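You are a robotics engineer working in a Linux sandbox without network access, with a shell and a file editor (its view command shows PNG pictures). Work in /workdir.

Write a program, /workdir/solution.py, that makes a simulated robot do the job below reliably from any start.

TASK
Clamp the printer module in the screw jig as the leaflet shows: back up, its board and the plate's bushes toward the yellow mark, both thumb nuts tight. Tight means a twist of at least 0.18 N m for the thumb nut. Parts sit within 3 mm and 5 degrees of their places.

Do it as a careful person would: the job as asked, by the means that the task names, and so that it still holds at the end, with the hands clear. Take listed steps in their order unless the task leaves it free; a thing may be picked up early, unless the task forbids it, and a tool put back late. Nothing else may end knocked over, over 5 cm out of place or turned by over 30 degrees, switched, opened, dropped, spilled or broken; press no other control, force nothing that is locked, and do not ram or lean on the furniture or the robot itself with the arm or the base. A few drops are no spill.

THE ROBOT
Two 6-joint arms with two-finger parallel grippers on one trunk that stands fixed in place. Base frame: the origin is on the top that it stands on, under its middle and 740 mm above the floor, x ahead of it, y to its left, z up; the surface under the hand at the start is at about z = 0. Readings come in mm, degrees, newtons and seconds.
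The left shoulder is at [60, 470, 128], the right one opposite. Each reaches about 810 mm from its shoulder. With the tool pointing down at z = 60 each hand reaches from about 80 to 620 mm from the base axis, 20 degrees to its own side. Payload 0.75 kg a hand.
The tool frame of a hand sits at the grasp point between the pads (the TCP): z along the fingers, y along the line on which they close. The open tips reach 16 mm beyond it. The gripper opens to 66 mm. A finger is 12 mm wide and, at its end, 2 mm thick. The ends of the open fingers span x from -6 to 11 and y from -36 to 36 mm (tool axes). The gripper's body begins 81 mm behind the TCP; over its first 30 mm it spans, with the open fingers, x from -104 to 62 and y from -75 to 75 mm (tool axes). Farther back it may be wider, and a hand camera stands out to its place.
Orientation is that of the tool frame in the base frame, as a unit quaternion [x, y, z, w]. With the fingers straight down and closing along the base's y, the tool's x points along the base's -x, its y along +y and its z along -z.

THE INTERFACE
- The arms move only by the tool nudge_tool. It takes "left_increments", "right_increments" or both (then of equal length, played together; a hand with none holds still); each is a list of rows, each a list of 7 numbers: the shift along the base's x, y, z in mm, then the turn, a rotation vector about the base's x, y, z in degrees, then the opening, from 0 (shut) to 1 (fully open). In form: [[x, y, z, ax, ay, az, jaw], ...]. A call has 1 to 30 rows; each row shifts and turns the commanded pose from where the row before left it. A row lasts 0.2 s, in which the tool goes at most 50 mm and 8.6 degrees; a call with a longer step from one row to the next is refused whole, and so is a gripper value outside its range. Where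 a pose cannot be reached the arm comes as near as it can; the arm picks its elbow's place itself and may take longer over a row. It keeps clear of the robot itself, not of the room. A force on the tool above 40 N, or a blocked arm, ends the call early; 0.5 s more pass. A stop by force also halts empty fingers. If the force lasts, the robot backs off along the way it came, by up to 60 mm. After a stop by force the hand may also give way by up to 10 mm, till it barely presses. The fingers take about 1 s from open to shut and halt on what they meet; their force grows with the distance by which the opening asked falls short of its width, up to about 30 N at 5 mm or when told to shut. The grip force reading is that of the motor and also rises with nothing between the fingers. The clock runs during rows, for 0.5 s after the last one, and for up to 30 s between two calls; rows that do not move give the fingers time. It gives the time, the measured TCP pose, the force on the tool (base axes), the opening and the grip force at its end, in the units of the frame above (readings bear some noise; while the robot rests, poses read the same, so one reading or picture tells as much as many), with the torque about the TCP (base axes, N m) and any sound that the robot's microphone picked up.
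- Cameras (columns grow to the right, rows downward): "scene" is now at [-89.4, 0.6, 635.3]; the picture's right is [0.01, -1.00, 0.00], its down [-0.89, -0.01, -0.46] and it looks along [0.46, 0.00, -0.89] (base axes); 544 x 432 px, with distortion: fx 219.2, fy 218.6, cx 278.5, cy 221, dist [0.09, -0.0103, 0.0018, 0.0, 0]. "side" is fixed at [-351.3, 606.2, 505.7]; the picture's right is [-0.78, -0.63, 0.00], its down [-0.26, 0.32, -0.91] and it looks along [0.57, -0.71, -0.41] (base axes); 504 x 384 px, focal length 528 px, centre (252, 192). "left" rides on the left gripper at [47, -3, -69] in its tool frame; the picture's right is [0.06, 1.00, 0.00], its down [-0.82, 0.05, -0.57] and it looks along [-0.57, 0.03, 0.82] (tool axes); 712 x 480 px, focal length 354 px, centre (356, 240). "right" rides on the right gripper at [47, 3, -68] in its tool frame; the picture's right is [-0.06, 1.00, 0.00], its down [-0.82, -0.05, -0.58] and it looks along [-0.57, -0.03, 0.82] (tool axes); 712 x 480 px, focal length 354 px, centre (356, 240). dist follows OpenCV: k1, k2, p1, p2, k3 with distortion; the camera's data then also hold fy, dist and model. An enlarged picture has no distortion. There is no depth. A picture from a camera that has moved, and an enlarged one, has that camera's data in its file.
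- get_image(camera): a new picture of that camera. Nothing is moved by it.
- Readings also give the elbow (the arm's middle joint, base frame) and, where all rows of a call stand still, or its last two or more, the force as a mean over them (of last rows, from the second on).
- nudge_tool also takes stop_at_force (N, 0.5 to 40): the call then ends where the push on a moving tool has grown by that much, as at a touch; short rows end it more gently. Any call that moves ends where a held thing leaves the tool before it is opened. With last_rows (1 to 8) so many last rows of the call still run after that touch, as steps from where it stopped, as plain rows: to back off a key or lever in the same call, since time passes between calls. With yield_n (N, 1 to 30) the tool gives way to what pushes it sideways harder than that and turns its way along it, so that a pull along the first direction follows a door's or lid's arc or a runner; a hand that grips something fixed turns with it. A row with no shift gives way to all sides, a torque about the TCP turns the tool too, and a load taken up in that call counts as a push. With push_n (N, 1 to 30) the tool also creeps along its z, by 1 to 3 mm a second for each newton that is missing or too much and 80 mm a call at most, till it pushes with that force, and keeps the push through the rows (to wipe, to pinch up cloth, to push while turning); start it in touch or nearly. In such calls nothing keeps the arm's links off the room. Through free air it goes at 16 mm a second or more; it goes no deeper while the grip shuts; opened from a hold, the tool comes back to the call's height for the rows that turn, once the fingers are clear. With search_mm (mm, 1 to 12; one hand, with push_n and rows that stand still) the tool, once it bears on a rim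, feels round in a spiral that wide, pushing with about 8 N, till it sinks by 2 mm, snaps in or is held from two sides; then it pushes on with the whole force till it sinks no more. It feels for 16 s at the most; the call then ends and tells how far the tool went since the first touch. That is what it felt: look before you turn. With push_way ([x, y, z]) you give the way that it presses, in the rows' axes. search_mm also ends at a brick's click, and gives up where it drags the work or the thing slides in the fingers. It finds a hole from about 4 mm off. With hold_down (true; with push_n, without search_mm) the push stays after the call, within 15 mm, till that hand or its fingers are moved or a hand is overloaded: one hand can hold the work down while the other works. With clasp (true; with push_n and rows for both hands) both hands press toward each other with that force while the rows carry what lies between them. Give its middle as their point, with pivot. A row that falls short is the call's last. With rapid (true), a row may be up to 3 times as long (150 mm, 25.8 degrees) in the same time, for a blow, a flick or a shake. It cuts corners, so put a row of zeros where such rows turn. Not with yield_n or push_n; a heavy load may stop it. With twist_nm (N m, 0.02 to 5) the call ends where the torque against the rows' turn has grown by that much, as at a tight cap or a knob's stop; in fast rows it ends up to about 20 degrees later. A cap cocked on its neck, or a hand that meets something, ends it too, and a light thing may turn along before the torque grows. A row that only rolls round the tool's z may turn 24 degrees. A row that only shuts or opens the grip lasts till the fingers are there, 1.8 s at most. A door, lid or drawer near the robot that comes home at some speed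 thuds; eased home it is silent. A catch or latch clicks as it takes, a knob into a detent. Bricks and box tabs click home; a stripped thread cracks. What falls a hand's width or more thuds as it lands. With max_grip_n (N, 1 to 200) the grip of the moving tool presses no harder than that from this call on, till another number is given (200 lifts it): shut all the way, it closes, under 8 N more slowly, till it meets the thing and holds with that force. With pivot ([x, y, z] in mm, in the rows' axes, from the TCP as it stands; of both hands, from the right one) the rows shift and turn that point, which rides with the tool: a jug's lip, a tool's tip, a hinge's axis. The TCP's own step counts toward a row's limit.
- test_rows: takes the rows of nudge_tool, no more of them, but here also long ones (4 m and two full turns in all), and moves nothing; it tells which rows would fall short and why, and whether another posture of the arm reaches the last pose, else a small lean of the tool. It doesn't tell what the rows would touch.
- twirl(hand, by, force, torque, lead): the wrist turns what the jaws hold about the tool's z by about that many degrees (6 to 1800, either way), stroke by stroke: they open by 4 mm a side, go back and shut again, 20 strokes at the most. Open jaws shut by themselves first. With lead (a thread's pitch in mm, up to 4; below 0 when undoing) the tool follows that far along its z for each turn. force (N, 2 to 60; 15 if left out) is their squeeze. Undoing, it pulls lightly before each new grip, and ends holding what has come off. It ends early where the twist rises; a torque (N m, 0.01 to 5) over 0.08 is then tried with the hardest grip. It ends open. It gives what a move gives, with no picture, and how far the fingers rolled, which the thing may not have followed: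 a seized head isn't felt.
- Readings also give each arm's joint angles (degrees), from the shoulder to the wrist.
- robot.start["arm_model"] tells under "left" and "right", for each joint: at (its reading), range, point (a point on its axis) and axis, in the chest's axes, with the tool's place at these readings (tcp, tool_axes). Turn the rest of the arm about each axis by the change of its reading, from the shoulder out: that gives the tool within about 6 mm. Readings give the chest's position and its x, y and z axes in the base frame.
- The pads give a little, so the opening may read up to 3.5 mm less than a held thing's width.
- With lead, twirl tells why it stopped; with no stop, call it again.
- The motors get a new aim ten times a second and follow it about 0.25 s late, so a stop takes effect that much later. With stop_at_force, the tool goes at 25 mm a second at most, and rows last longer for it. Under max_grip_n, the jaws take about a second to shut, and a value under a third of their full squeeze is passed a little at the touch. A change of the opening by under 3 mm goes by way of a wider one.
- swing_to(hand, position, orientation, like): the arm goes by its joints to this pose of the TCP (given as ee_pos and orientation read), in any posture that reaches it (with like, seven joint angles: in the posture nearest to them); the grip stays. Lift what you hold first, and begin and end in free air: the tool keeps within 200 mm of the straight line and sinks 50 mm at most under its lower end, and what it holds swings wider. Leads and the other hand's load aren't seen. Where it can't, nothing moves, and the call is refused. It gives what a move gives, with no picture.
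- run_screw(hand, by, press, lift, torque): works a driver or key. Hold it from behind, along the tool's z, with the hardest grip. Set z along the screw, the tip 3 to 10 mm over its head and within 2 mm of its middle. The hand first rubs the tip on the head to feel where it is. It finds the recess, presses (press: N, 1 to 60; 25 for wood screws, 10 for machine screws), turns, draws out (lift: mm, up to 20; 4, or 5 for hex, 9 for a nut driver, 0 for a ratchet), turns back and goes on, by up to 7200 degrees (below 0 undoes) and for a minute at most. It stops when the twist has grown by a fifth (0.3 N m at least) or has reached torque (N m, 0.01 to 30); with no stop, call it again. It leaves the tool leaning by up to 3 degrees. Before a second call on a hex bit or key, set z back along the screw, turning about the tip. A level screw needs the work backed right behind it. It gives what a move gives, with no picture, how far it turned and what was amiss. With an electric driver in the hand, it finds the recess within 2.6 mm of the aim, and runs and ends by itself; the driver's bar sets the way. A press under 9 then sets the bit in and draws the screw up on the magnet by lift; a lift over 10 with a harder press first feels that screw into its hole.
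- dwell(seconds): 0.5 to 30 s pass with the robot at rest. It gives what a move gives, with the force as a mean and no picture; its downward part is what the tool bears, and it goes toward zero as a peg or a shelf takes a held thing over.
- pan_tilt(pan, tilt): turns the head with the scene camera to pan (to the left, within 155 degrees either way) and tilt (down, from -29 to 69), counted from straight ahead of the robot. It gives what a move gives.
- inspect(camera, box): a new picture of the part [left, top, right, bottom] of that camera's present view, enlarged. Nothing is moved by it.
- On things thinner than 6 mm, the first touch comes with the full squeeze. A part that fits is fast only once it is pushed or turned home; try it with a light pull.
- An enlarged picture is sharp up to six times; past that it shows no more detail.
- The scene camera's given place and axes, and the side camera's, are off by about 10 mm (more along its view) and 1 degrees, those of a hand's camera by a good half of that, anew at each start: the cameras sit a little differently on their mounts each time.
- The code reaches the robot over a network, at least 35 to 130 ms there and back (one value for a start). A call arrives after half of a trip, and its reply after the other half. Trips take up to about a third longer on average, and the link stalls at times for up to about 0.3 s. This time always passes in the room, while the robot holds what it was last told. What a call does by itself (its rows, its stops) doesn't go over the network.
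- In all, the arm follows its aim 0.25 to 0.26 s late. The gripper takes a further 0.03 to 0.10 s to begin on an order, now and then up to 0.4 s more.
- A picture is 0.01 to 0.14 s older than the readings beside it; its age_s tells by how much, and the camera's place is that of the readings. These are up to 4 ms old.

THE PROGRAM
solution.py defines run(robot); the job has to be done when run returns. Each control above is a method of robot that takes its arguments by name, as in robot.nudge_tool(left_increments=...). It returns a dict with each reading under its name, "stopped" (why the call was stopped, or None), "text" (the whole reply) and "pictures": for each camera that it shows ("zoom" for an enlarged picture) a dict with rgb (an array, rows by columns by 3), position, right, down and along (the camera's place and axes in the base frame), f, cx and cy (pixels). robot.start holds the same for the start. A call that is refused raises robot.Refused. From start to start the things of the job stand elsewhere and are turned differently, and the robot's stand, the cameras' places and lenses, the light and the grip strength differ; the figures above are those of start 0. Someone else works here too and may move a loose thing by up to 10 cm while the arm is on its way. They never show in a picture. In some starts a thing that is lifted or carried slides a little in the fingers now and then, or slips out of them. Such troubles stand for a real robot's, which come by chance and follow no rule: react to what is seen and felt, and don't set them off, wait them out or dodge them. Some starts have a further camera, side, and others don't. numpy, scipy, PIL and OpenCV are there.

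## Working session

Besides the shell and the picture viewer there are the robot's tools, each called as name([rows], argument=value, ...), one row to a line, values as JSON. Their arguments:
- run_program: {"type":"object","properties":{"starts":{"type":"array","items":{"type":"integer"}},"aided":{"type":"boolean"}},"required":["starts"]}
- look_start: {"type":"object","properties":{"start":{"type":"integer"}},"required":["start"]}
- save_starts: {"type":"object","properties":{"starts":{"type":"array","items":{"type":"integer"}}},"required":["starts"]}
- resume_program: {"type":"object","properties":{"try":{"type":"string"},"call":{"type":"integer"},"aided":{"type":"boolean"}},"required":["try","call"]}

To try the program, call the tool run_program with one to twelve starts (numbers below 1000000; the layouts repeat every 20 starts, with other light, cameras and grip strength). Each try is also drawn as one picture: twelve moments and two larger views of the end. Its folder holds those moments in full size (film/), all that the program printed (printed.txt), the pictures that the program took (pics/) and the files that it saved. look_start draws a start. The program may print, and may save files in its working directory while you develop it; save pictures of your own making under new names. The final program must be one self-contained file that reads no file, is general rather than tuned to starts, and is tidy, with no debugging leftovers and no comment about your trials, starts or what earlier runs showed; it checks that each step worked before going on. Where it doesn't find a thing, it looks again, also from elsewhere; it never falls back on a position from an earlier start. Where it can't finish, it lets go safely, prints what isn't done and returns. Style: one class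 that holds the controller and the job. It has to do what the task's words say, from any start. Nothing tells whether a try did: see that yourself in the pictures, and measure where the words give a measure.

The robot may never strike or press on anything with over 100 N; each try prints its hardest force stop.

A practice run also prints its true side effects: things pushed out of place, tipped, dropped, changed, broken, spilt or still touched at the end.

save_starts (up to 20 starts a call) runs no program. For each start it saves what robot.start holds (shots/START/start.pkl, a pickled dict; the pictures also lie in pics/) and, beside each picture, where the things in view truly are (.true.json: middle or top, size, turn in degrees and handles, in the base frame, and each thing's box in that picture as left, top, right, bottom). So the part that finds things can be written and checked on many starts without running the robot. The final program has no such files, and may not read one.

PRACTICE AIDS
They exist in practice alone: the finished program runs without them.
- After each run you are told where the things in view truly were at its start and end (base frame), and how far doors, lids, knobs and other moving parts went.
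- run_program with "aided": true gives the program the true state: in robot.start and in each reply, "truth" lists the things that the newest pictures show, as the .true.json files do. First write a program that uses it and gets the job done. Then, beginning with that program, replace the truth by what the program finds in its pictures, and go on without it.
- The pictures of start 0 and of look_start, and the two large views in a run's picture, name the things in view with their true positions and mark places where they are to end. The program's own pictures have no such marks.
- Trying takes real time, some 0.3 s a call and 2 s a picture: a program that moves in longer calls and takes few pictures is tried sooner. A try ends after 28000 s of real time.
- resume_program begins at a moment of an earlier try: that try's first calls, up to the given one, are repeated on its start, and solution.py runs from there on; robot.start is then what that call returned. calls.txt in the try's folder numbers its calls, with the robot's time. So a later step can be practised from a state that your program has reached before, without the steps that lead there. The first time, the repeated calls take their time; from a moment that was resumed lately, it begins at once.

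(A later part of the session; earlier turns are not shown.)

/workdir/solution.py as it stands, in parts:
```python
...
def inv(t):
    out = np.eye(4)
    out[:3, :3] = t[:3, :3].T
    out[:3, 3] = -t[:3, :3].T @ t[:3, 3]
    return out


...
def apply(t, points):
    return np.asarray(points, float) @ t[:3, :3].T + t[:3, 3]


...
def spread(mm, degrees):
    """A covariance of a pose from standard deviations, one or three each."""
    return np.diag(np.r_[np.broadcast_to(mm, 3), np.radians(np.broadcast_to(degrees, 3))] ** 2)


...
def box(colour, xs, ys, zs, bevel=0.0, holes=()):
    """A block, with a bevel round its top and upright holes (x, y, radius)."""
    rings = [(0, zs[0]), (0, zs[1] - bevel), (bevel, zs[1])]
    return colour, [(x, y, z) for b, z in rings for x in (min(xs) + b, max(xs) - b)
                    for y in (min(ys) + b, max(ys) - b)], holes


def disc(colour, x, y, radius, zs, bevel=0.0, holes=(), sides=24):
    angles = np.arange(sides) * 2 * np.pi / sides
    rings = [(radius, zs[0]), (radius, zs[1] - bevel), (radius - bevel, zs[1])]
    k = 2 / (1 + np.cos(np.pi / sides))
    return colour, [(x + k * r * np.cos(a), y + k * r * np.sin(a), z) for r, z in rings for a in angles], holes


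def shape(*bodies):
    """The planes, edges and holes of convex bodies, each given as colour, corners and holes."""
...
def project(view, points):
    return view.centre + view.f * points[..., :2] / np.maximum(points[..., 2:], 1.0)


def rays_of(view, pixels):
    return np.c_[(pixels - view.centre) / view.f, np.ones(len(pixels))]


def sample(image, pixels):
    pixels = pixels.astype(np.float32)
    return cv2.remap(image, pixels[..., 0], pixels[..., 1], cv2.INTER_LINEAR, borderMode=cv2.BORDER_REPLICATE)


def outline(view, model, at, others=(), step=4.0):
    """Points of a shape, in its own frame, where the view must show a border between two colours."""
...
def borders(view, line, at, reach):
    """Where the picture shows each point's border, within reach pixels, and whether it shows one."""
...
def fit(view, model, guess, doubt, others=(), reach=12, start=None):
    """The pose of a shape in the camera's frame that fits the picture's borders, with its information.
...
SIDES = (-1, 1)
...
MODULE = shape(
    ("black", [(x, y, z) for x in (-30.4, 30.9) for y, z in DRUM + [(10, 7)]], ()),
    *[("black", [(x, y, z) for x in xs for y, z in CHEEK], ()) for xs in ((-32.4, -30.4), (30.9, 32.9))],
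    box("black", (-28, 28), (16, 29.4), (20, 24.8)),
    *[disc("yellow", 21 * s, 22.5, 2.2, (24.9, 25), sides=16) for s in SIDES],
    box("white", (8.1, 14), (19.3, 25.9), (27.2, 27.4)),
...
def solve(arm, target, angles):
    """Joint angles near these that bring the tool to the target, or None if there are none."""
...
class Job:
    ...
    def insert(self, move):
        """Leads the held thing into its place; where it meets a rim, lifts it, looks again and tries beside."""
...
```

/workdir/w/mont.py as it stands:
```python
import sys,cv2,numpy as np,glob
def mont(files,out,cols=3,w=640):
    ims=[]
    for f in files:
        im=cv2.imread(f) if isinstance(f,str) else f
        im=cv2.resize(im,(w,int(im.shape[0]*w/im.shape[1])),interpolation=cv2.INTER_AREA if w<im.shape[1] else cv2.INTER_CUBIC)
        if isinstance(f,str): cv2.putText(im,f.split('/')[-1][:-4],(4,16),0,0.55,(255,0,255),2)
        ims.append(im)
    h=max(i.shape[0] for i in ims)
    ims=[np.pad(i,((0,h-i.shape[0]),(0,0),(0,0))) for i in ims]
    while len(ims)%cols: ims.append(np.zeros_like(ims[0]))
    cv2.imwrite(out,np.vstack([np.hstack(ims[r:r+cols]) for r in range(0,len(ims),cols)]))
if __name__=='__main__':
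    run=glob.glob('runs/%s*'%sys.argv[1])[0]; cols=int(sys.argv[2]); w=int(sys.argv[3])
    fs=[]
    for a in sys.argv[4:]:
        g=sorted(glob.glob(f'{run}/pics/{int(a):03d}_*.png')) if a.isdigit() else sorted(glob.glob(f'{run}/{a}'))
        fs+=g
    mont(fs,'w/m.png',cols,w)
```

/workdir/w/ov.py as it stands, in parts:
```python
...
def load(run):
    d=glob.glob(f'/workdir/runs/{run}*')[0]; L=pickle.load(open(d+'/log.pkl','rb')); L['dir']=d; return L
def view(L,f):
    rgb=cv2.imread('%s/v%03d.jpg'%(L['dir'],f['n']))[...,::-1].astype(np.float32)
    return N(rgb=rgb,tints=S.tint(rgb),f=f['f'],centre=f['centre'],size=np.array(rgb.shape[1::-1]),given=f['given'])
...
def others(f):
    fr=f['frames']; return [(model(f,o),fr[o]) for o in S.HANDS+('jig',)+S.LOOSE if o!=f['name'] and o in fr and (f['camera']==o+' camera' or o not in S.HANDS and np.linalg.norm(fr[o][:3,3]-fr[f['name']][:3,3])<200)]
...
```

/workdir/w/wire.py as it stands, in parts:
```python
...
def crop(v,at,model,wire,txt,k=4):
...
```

View /workdir/w/m1.png

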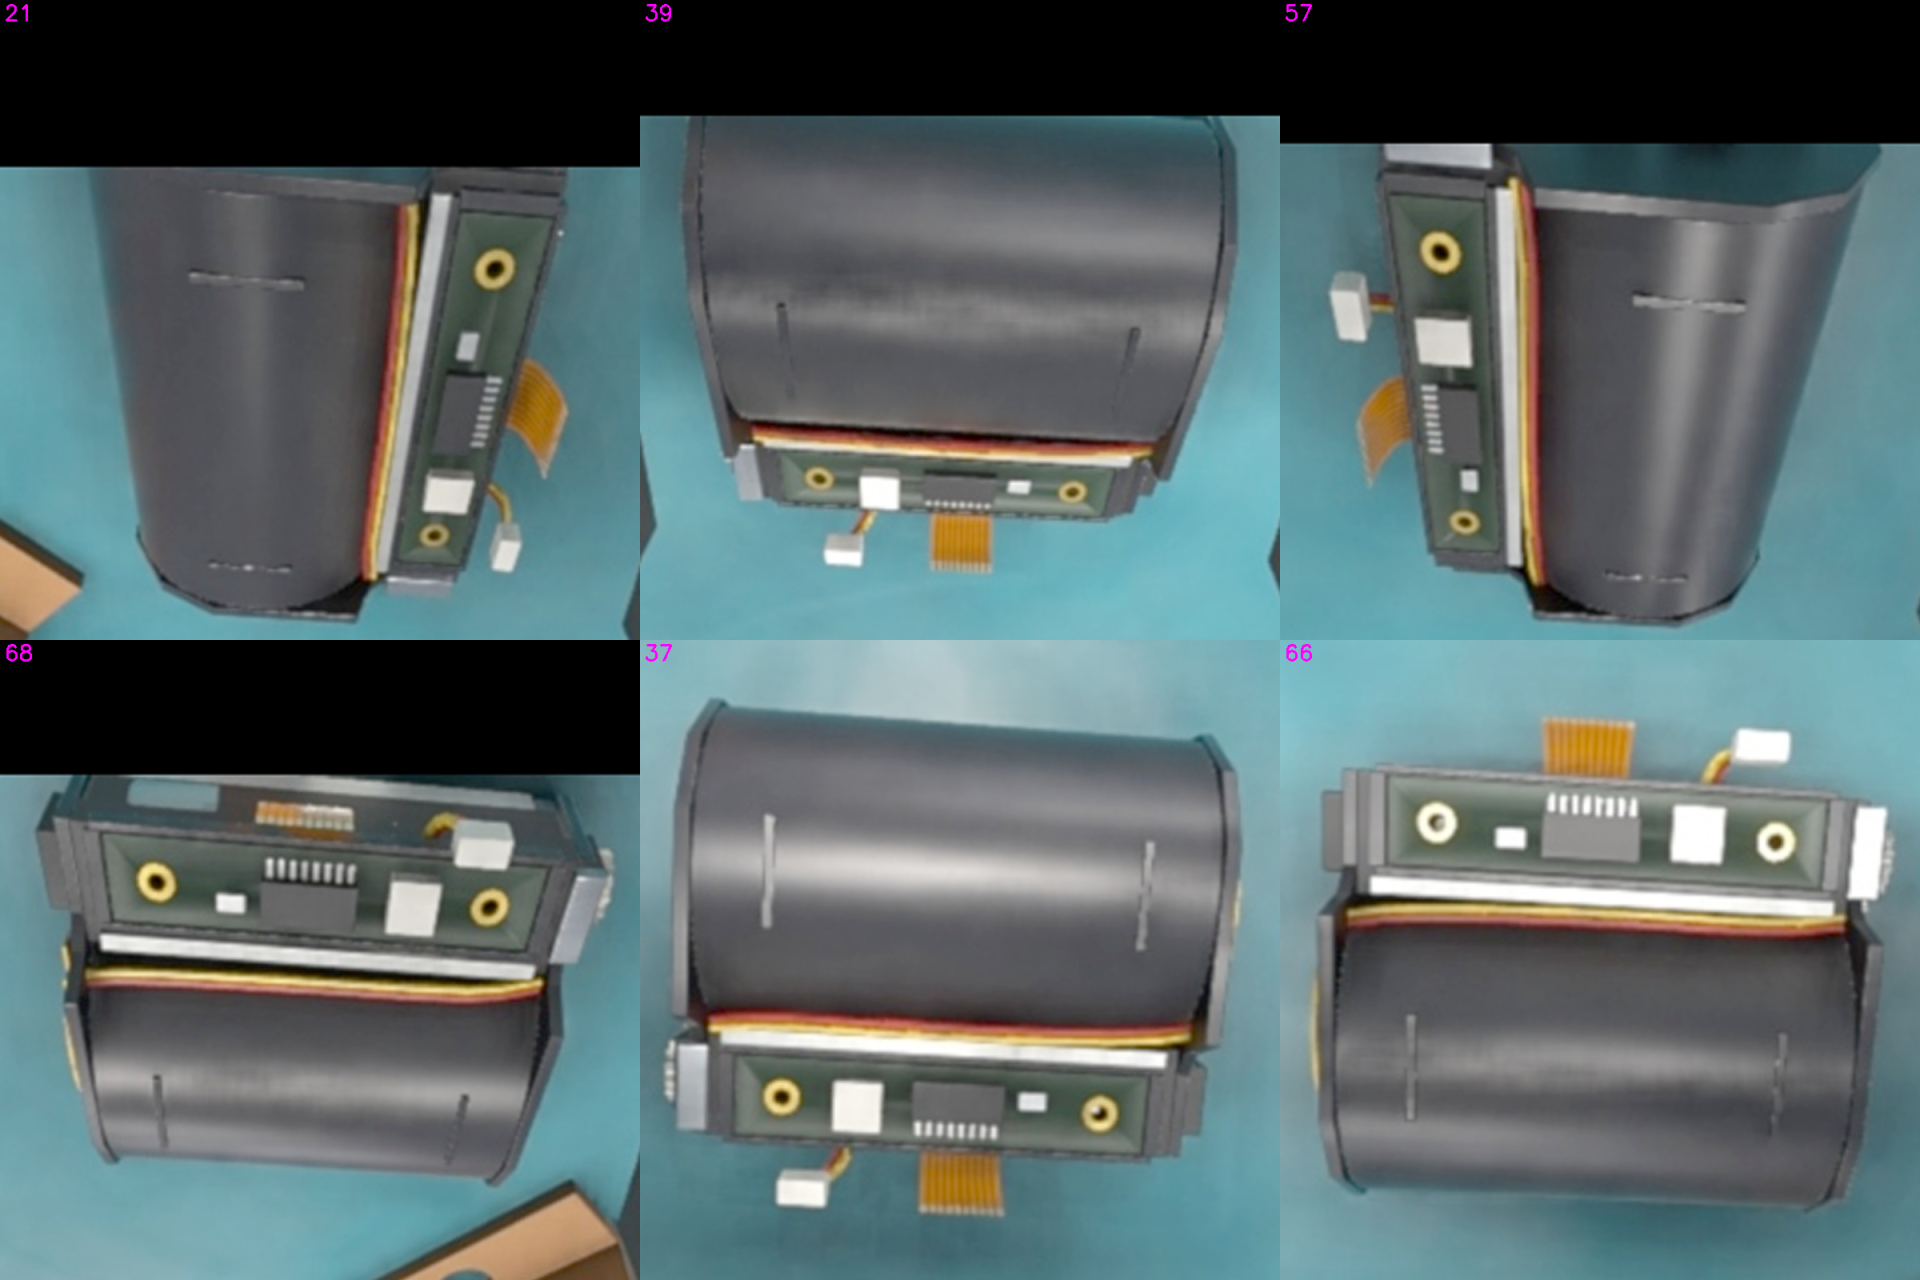

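View /workdir/w/m.png

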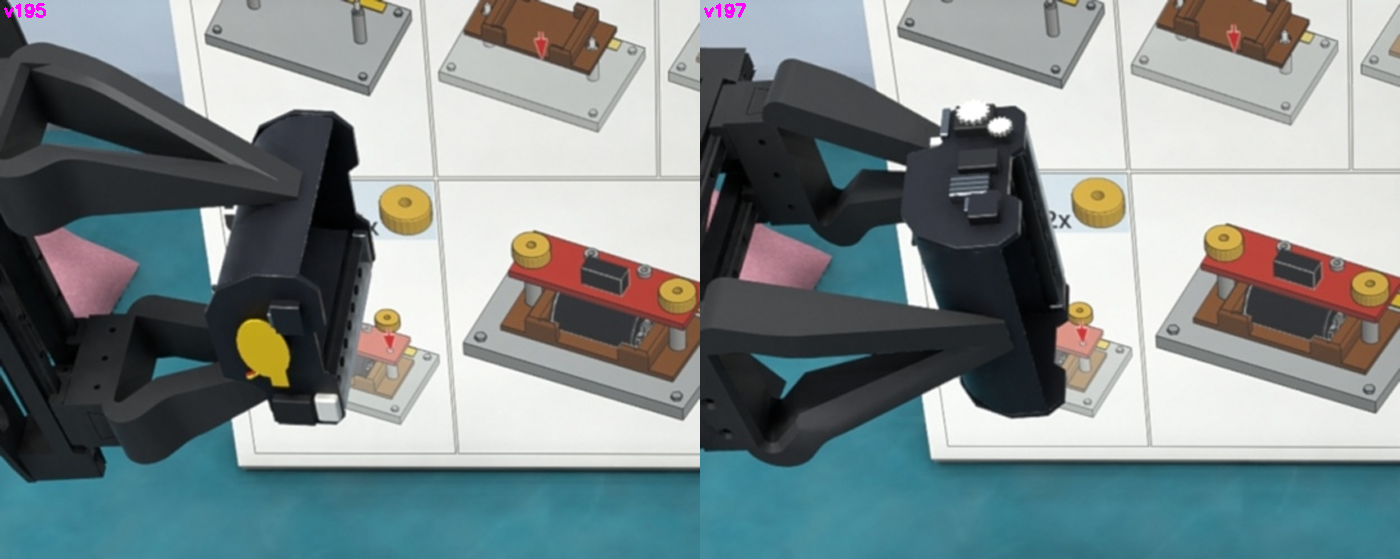

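```bash
cd /workdir && cat > w/f2.py <<'E'
import sys; sys.path.insert(0,'.'); sys.path.insert(0,'w')
import solution as S, numpy as np, cv2
from ov import load, view
from mont import mont
np.set_printoptions(precision=1,suppress=True)
L=load('014_start0')
F=lambda L,n: max([f for f in L['fits'] if f['n']==n and f['name']=='module'],key=lambda f:f['seen'].support)
order=[21,39,57,68,37,66]
def ray(n,p):
    f=F(L,n); v=view(L,f); at=f['seen'].at; k=order.index(n)
    px=S.project(v,S.apply(at,S.MODULE.corners)); c=(px.max(0)+px.min(0))/2; h=np.ptp(px,axis=0).max()*0.53
    q=(np.array(p)-(640*(k%3),640*(k//3))-320)/320*h+c
    d=S.rays_of(v,q[None])[0]@at[:3,:3]; return S.inv(at)[:3,3],d/np.linalg.norm(d)
def tri(name,**k):
    A=np.zeros((3,3)); b=np.zeros(3); R=[ray(int(n[1:]),p) for n,p in k.items()]
    for o,d in R: M=np.eye(3)-np.outer(d,d); A+=M; b+=M@o
    x=np.linalg.solve(A,b); print(name,x,np.array([np.linalg.norm(np.cross(x-o,d)) for o,d in R]))
tri('flex+',v39=(930,570),v37=(920,1210),v66=(1634,722),v21=(545,477),v57=(1357,425),v68=(353,822))
tri('flex-',v39=(992,572),v37=(1003,1214),v66=(1543,718),v21=(566,412),v57=(1369,485),v68=(257,815))
tri('plug',v21=(505,555),v39=(843,553),v57=(1350,315),v68=(482,852),v37=(801,1193),v66=(1763,746))
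tri('conn',v21=(448,495),v39=(880,493),v57=(1444,343),v68=(413,908),v37=(856,1108),v66=(1698,835))
tri('small',v21=(467,347),v39=(1019,487),v57=(1470,481),v68=(230,904),v37=(1032,1102),v66=(1510,838))
tri('ring-',v21=(494,269),v39=(1072,492),v57=(1464,522),v68=(157,882),v37=(1100,1113),v66=(1437,823))
tri('ring+',v21=(434,535),v39=(819,478),v57=(1440,252),v68=(489,907),v37=(781,1097),v66=(1776,842))
tri('strip-',v21=(441,196),v57=(1514,565),v68=(101,942),v37=(1166,1060),v66=(1371,885))
tri('strip+',v21=(383,572),v57=(1505,189),v68=(535,972),v37=(720,1040),v66=(1833,908))
tri('wire-',v21=(408,205),v57=(1536,585),v68=(87,976),v37=(1190,1031),v66=(1348,915))
tri('wire+',v21=(369,578),v57=(1518,182),v68=(541,989),v37=(709,1020),v66=(1845,925))
tri('motor',v21=(420,586),v39=(746,480),v68=(580,915),v37=(692,1086),v66=(1868,852))
def ortho(L,n,x):
    f=F(L,n); v=view(L,f); Y,Z=np.meshgrid(np.arange(-34,40,0.1),np.arange(40,-6,-0.1))
    im=S.sample(v.rgb,S.project(v,S.apply(f['seen'].at,np.dstack([np.full(Y.shape,x),Y,Z])))); im=np.ascontiguousarray((255*(np.clip(im,0,255)/255)**0.6)[...,::-1]).astype(np.uint8)
    for y in range(-30,40,10): cv2.line(im,((y+34)*10,0),((y+34)*10,460),(0,0,255) if y==0 else (0,255,255),1)
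    for z in range(0,40,10): cv2.line(im,(0,(40-z)*10),(740,(40-z)*10),(0,0,255) if z==0 else (0,255,255),1)
    cv2.putText(im,'%d x=%g'%(n,x),(5,25),0,0.8,(255,0,255),2); return im
L1=load('013_start1')
mont([ortho(L1,96,-34.5),ortho(L1,76,35),ortho(L1,94,-32.4),ortho(L1,78,32.9)],'w/m.png',2,740)
E
python3 w/f2.py
```

```text
flex+ [ 2.1 34.6 32. ] [0.7 0.4 0.6 0.8 0.5 0.5]
flex- [-8.1 34.5 31.9] [0.7 0.1 0.8 0.6 0.2 0.6]
plug [16.9 32.8 31.7] [0.6 0.2 0.5 0.1 0.3 0.5]
conn [10.9 23.2 26.3] [0.8 0.4 0.4 0.3 0.3 0.6]
small [-11.8  21.5  25. ] [0.8 0.3 0.4 0.4 0.2 0.5]
ring- [-20.9  23.   23.8] [0.9 0.4 0.4 0.6 0.1 0.6]
ring+ [20.8 23.  23.9] [0.8 0.4 0.4 0.  0.3 0.5]
strip- [-28.8  15.1  24.4] [0.8 0.6 0.5 0.1 0.7]
strip+ [28.6 15.4 24.7] [0.7 0.3 0.2 0.3 0.5]
wire- [-30.2  11.3  27.6] [0.4 0.4 0.7 0.7 0.2]
wire+ [29.9 13.3 25.2] [0.7 0.7 0.3 0.5 0.6]
motor [32.4 22.6 24.3] [0.9 1.4 0.4 0.7 0.7]
```

View /workdir/w/m.png

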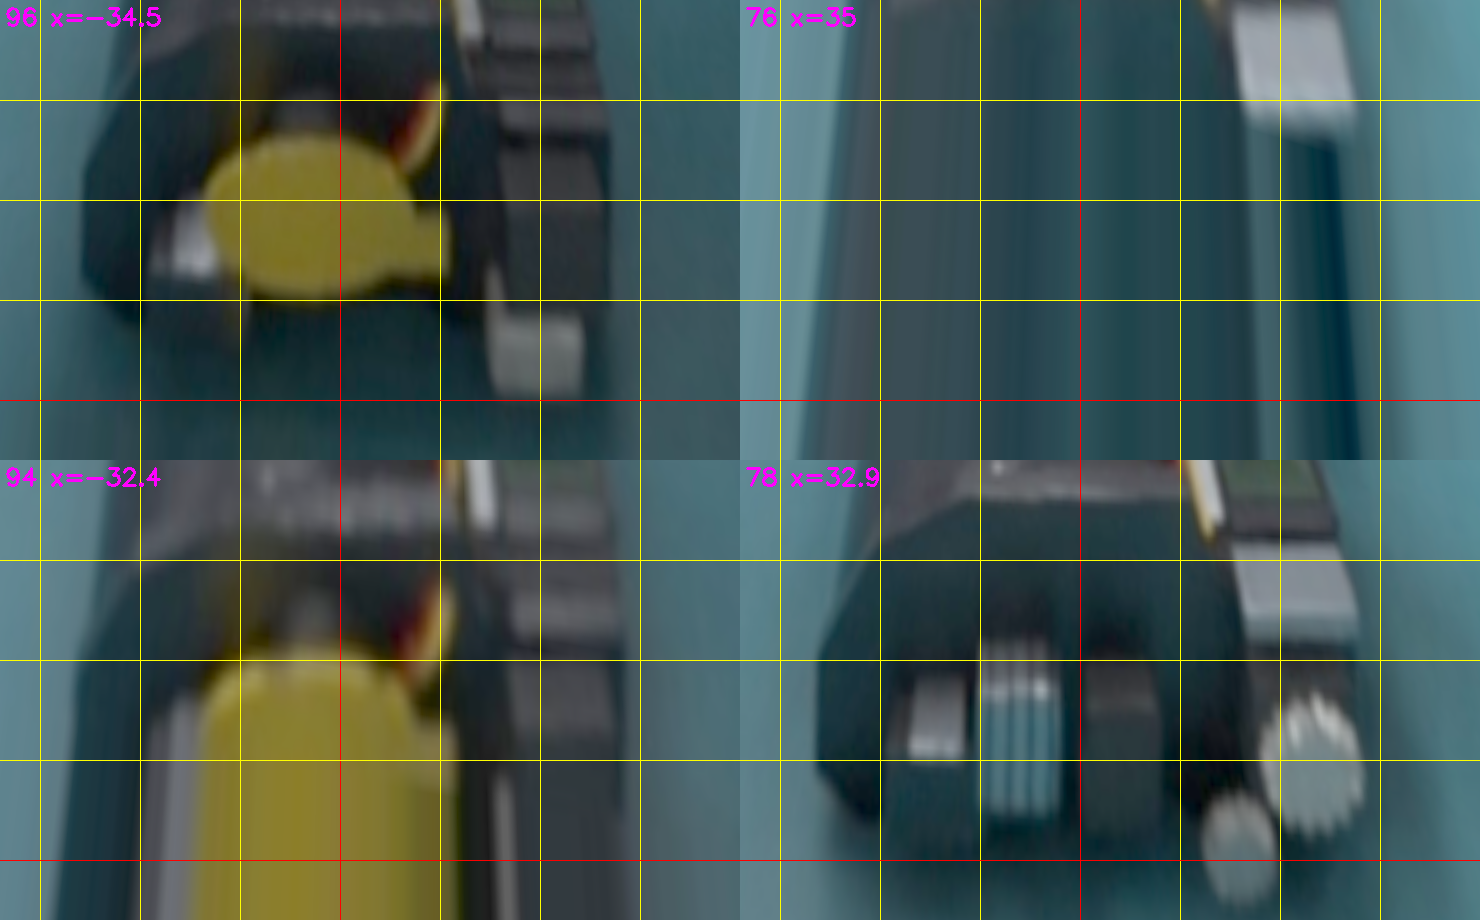

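```bash
cd /workdir && cat > w/ba.py <<'E'
import sys,pickle; sys.path.insert(0,'.'); sys.path.insert(0,'w')
import solution as S, numpy as np, cv2
from solution import box, disc, shape, SIDES
from types import SimpleNamespace as N
from ov import load, view, others
from wire import crop
from mont import mont
np.set_printoptions(precision=2,suppress=True,linewidth=180)
def bar(c,xs,prof): return (c,[(x,y,z) for x in xs for y,z in prof],())
def arc(y,z,r,a=range(0,360,20)): return [(y+r*np.cos(t),z+r*np.sin(t)) for t in np.radians(a)]
P=dict(dy=-4.8,dz=10.1,dr=22,dx=30.6,cx=32.6,c0y=-20,c0z=2,c1y=-27,c1z=8,c2y=-27.2,c2z=15,c3y=-22.7,c3z=25.4,c4y=-12.9,c5y=9,c6y=14,c6z=25,
 fx0=-31,fx1=30.5,fy=28.6,fz=23,sx=28.8,sy0=14.1,sy1=16.3,sz=24.6,rz=24,rr=2.25,
 kx0=8,kx1=14,ky0=19.6,ky1=26,kz=26.3,mx0=-13.5,mx1=-10,my0=20,my1=22.2,mz=25,
 lx0=-8.1,lx1=2.1,ly=34.4,lz=31.9,ly1=32.5,lz1=24.5,lz0=21,
 px0=14,px1=20,py0=31.2,py1=34.2,pz0=27.5,pz1=31.7,ox0=30.7,ox1=34.3,oy0=16.5,oy1=28,oz0=22,oz1=24.4,
 yx=-35.3,yy=-3,yz=17,yr=9.5,gx=35.3,gy=23,gz=13,gr=4.8,vx=-35.3,vy0=16.5,vy1=26,vz=19.5)
def bodies(p):
    p=N(**p)
    cheek=[(p.c0y,p.c0z),(p.c1y,p.c1z),(p.c2y,p.c2z),(p.c3y,p.c3z),(p.c4y,32),(p.c5y,32),(p.c6y,p.c6z),(14,2)]
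    return [bar("black",(-p.dx,p.dx),arc(p.dy,p.dz,p.dr,range(40,191,10))),
      bar("black",(-p.cx,-p.dx),cheek),bar("black",(p.dx,p.cx),cheek),
      box("black",(p.fx0,p.fx1),(12,p.fy),(4,p.fz)),
      box("black",(p.vx,p.fx0),(p.vy0,p.vy1),(9,p.vz)),
      box("steel",(-p.sx,p.sx),(p.sy0,p.sy1),(p.sz-0.5,p.sz)),
      box("steel",(p.ox0,p.ox1),(p.oy0,p.oy1),(p.oz0,p.oz1)),
      *[disc("yellow",21*s,22.5,p.rr,(p.rz-0.1,p.rz),sides=16) for s in SIDES],
      box("white",(p.kx0,p.kx1),(p.ky0,p.ky1),(24,p.kz)),
      box("white",(p.mx0,p.mx1),(p.my0,p.my1),(24,p.mz)),
      bar("brown",(p.lx0,p.lx1),[(28.5,p.lz0),(p.ly1,p.lz1),(p.ly,p.lz)]),
      box("white",(p.px0,p.px1),(p.py0,p.py1),(p.pz0,p.pz1)),
      bar("yellow",(p.yx,p.yx+0.3),arc(p.yy,p.yz,p.yr)),
      bar("white",(p.gx-1,p.gx),arc(p.gy,p.gz,p.gr,range(0,360,30))),
      *[box("mixed",*s) for s in (((-30.5,30.5),(9.5,14),(22,27.5)),((-35.5,35.5),(-20,29),(0,8.5)),((-35,35.5),(-20,11),(8,19)),((11,17),(28.5,33),(19,27)),((-33,33),(-27.5,-18),(0,6)))]]
if __name__=='__main__':
    V=[]
    for run,every in (('014_start0',1),('013_start1',1),('013_start2',1),('013_start3',1),('013_start4',1)):
        L=load(run)
        for f in L['fits']:
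            if f['name']=='module' and f['camera']!='scene camera' and f['seen'].support>0.39 and not (run=='014_start0' and f['n']>100):
                V.append(N(v=view(L,f),at=f['seen'].at,at0=f['seen'].at,oth=others(f),tag='%s/%d'%(run[2:3]+run[-1],f['n']),doubt=f['doubt']))
    print(len(V))
    keys=list(P); p0=np.array([P[k] for k in keys],float); p=p0.copy()
    corners=lambda q: np.vstack([b[1] for b in bodies(dict(zip(keys,q)))])
    for it,reach in enumerate((6,6,4,4,4,3,3,2.5,2.5)):
        B=bodies(dict(zip(keys,p))); M=shape(*B); C=corners(p); owner=np.concatenate([[n]*len(b[1]) for n,b in enumerate(B)])
        dC=np.stack([(corners(p+0.01*e)-C)/0.01 for e in np.eye(len(p))],-1)
        E=M.edges; idx=[np.argmin(np.linalg.norm(E[:,None,k:k+3]-C,axis=2)+100*(E[:,12,None]!=owner),1) for k in (0,3)]
        H=np.eye(len(p))/1.5**2; g=(p0-p)/1.5**2; stats=np.zeros((len(B),2)); sup=[]
        for w in V:
            r=S.fit(w.v,M,w.at0,S.spread(2,2),w.oth,reach=6,start=w.at)
            if not hasattr(r,'line'): continue
            w.at=at=r.at; w.sup=r.support; sup.append(r.support)
            line=S.outline(w.v,M,at,w.oth,step=3); target,found=S.borders(w.v,line,at,reach); X=line.points
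            run=E[:,3:6]-E[:,:3]; t=np.clip(np.einsum('pek,ek->pe',X[:,None]-E[:,:3],run)/np.sum(run**2,1),0,1)
            d=np.linalg.norm(X[:,None]-E[:,:3]-t[...,None]*run,axis=2)+(M.colours[E[:,12].astype(int)]!=line.inside[:,None]); e=d.argmin(1); t=t[np.arange(len(X)),e][:,None,None]
            dX=dC[idx[0][e]]*(1-t)+dC[idx[1][e]]*t
            seen=S.apply(at,X); miss=np.sum((target-S.project(w.v,seen))*line.normals,1)
            pull=np.c_[line.normals,-np.sum(line.normals*seen[:,:2],1)/seen[:,2]]*(w.v.f/seen[:,2:])@at[:3,:3]
            A=np.c_[pull,np.cross(X,pull)]; Jp=np.einsum('pk,pkq->pq',pull,dX); W=found/(1+(miss/(reach/3))**2)**2/4
            Hpp=A.T*W@A+np.linalg.inv(S.spread(2,2)); Hpq=A.T*W@Jp; K=np.linalg.solve(Hpp,Hpq)
            H+=Jp.T*W@Jp-Hpq.T@K; g+=Jp.T@(W*miss)-K.T@(A.T@(W*miss))
            np.add.at(stats,E[e,12].astype(int),np.c_[found&(np.abs(miss)<1.5),np.ones(len(X))])
        p=p+np.linalg.solve(H,g); print(it,np.mean(sup),np.min(sup),flush=True)
    print({k:round(float(x),1) for k,x in zip(keys,p)}); print({k:round(float(s),1) for k,s in zip(keys,np.sqrt(np.diag(np.linalg.inv(H)))) if s>0.3})
    for b,s in zip(B,stats): print(b[0],int(s[1]),round(s[0]/max(1,s[1]),2),end=' | ')
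    print(); print(sorted((round(float(w.sup),2),w.tag) for w in V)[:12])
    pickle.dump(dict(zip(keys,p)),open('w/P.pkl','wb'))
    M=shape(*bodies(dict(zip(keys,p))))
    W=sorted(V,key=lambda w:w.sup); mont([crop(w.v,w.at,M,1,'%s %.2f'%(w.tag,w.sup)) for w in W[:4]+W[6::max(1,len(W)//4)][:4]],'w/m.png',4,480)
E
time python3 w/ba.py
```

```text
62
0 0.7580089158867812 0.4487995838630558
1 0.8867572464317436 0.6486555910178053
2 0.8981638566932135 0.8001705093038772
3 0.9000068368942459 0.7591404358353512
4 0.8724345533373995 0.7175024321093548
5 0.9201806741973038 0.829223666298159
6 0.8618107192967509 0.7224086757627718
7 0.93395694134211 0.8409451364828591
8 0.9209759094556149 0.8187240913911117
{'dy': -5.6, 'dz': 10.4, 'dr': 22.1, 'dx': 31.0, 'cx': 32.9, 'c0y': -20.0, 'c0z': 2.0, 'c1y': -27.7, 'c1z': 7.5, 'c2y': -28.0, 'c2z': 15.8, 'c3y': -21.8, 'c3z': 27.0, 'c4y': -13.0, 'c5y': 10.7, 'c6y': 12.6, 'c6z': 25.2, 'fx0': -32.0, 'fx1': 30.6, 'fy': 28.7, 'fz': 23.2, 'sx': 28.7, 'sy0': 14.1, 'sy1': 15.5, 'sz': 24.1, 'rz': 24.0, 'rr': 2.2, 'kx0': 8.0, 'kx1': 13.9, 'ky0': 19.4, 'ky1': 25.8, 'kz': 25.5, 'mx0': -13.5, 'mx1': -10.0, 'my0': 19.8, 'my1': 22.0, 'mz': 24.0, 'lx0': -8.2, 'lx1': 2.0, 'ly': 34.1, 'lz': 30.5, 'ly1': 32.7, 'lz1': 23.6, 'lz0': 15.4, 'px0': 14.1, 'px1': 19.8, 'py0': 30.8, 'py1': 33.7, 'pz0': 26.8, 'pz1': 31.1, 'ox0': 30.5, 'ox1': 34.3, 'oy0': 16.2, 'oy1': 27.1, 'oz0': 21.0, 'oz1': 23.4, 'yx': -35.7, 'yy': -4.0, 'yz': 15.4, 'yr': 9.9, 'gx': 37.2, 'gy': 21.4, 'gz': 13.9, 'gr': 4.6, 'vx': -35.8, 'vy0': 16.0, 'vy1': 25.7, 'vz': 19.4}
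{'dy': 0.9, 'dz': 0.4, 'dr': 0.9, 'c0y': 1.5, 'c0z': 1.5, 'c1z': 0.6, 'c6z': 0.9, 'sy0': 1.5, 'rz': 1.5, 'rr': 1.5, 'lz1': 0.5, 'lz0': 0.7, 'oz0': 0.3, 'yz': 0.5, 'yr': 0.5, 'gz': 0.4}
black 2968 0.91 | black 1499 0.75 | black 3338 0.96 | black 4308 0.82 | black 421 0.92 | steel 2675 1.0 | steel 1116 0.91 | yellow 0 0.0 | yellow 0 0.0 | white 1726 0.81 | white 695 1.0 | brown 1751 0.93 | white 1201 0.98 | yellow 296 0.93 | white 147 0.91 | mixed 0 0.0 | mixed 0 0.0 | mixed 0 0.0 | mixed 0 0.0 | mixed 0 0.0 | 
[(0.82, '31/98'), (0.84, '31/76'), (0.84, '34/76'), (0.85, '31/80'), (0.85, '34/82'), (0.85, '40/35'), (0.86, '34/84'), (0.88, '40/30'), (0.88, '40/48'), (0.88, '40/77'), (0.89, '31/133'), (0.89, '31/78')]
real	1m54.199s
user	3m37.392s
sys	0m2.488s
```

View /workdir/w/m.png

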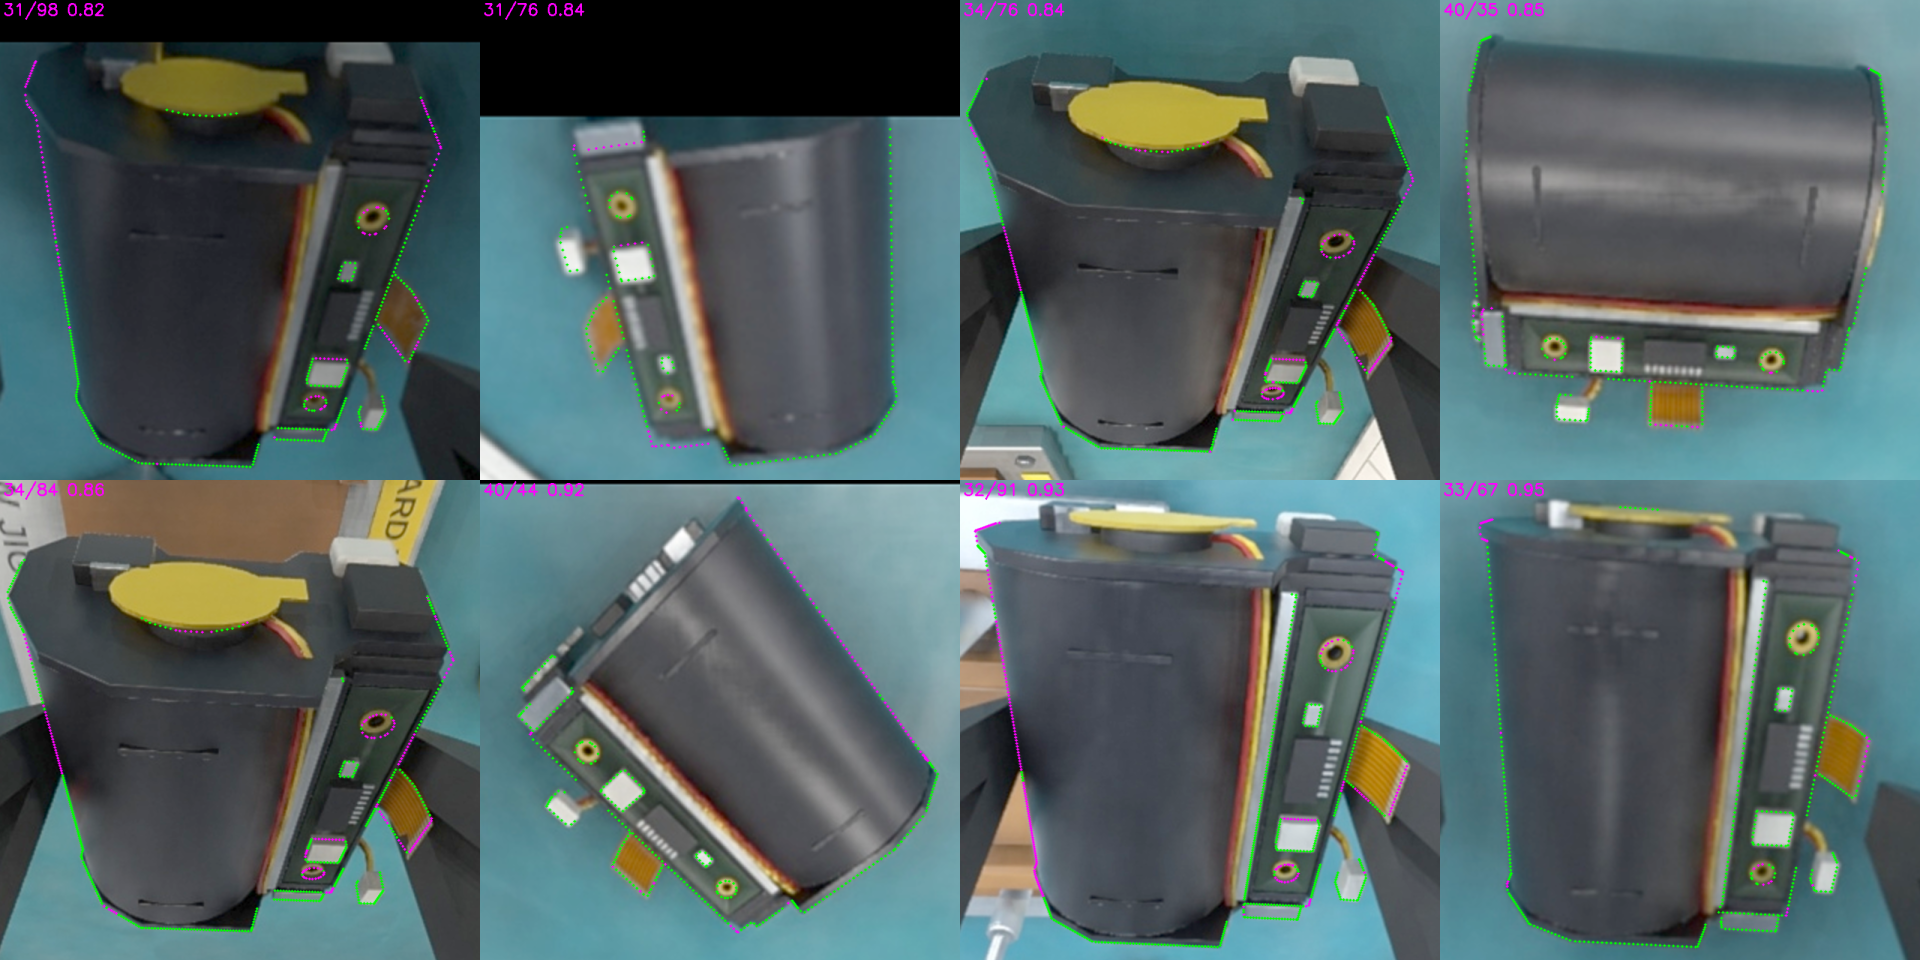

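```bash
cd /workdir && python3 - <<'E'
s=open('w/ba.py').read()
s=s.replace("def bodies(p):","P.update({k:round(float(v),1) for k,v in pickle.load(open('w/P.pkl','rb')).items()}); P.update(rz=23.5,fz=23,kz=25.3,mz=24.3,fx1=31,fx0=-31.5,fy2=27,fx2=-28,gx=35.6,sy0=13.9)\ndef bodies(p):")
s=s.replace('''box("black",(p.fx0,p.fx1),(12,p.fy),(4,p.fz)),''','''box("black",(p.fx2,p.fx1),(12,p.fy),(4,p.rz-0.2)),box("black",(p.fx0,p.fx2),(12,p.fy2),(4,p.fz)),''')
s=s.replace("(24,p.kz)","(p.rz,p.kz)").replace("(24,p.mz)","(p.mz-0.3,p.mz)")
s=s.replace("((-30.5,30.5),(9.5,14),(22,27.5))","((-30.5,30.5),(9.5,13),(22,26))").replace("(6,6,4,4,4,3,3,2.5,2.5)","(6,4,4,3,2.5,2.5)")
s=s.replace("open('w/P.pkl','wb')","open('w/P2.pkl','wb')")
open('w/ba.py','w').write(s)
E
time python3 w/ba.py
```

```text
62
0 0.9203083147584565 0.6700909542636161
1 0.9312434991257935 0.8385238190498617
2 0.941824914430642 0.8712990364521241
3 0.9404308533940904 0.8645692320064816
4 0.9421397828773755 0.8430801004924994
5 0.9435451759162677 0.8607820750677894
{'dy': -5.9, 'dz': 10.5, 'dr': 21.7, 'dx': 31.0, 'cx': 32.9, 'c0y': -20.0, 'c0z': 2.0, 'c1y': -27.7, 'c1z': 7.3, 'c2y': -27.9, 'c2z': 15.9, 'c3y': -21.7, 'c3z': 27.1, 'c4y': -13.0, 'c5y': 10.9, 'c6y': 12.8, 'c6z': 25.0, 'fx0': -31.2, 'fx1': 31.1, 'fy': 29.1, 'fz': 22.3, 'sx': 28.8, 'sy0': 13.7, 'sy1': 15.7, 'sz': 23.8, 'rz': 22.8, 'rr': 2.2, 'kx0': 8.0, 'kx1': 13.9, 'ky0': 19.6, 'ky1': 26.0, 'kz': 25.3, 'mx0': -13.4, 'mx1': -10.0, 'my0': 20.0, 'my1': 22.2, 'mz': 23.9, 'lx0': -8.2, 'lx1': 2.1, 'ly': 34.4, 'lz': 30.1, 'ly1': 33.1, 'lz1': 23.8, 'lz0': 13.2, 'px0': 14.1, 'px1': 19.9, 'py0': 31.0, 'py1': 34.0, 'pz0': 26.5, 'pz1': 30.9, 'ox0': 30.6, 'ox1': 34.3, 'oy0': 16.5, 'oy1': 27.3, 'oz0': 20.7, 'oz1': 23.4, 'yx': -35.8, 'yy': -4.0, 'yz': 15.1, 'yr': 10.0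, 'gx': 37.3, 'gy': 21.6, 'gz': 13.7, 'gr': 4.6, 'vx': -35.9, 'vy0': 16.1, 'vy1': 25.9, 'vz': 19.1, 'fy2': 28.2, 'fx2': -28.4}
{'dy': 0.9, 'dz': 0.4, 'dr': 0.9, 'c0y': 1.5, 'c0z': 1.5, 'c1z': 0.6, 'c6z': 0.7, 'lz1': 0.6, 'lz0': 0.5, 'oz0': 0.3, 'yz': 0.6, 'yr': 0.5, 'gz': 0.3}
black 2994 0.9 | black 1534 0.74 | black 3426 0.96 | black 3132 0.88 | black 605 0.44 | black 488 0.87 | steel 3816 1.0 | steel 1145 0.9 | yellow 895 1.0 | yellow 876 0.99 | white 1829 0.92 | white 728 1.0 | brown 1778 0.93 | white 1200 0.98 | yellow 288 0.95 | white 153 0.91 | mixed 0 0.0 | mixed 0 0.0 | mixed 0 0.0 | mixed 0 0.0 | mixed 0 0.0 | 
[(0.86, '31/98'), (0.89, '31/131'), (0.89, '31/78'), (0.89, '40/35'), (0.89, '40/44'), (0.89, '40/77'), (0.9, '31/133'), (0.9, '32/118'), (0.9, '40/73'), (0.91, '31/80'), (0.91, '31/96'), (0.91, '40/48')]
real	1m30.808s
user	2m50.155s
sys	0m2.393s
```

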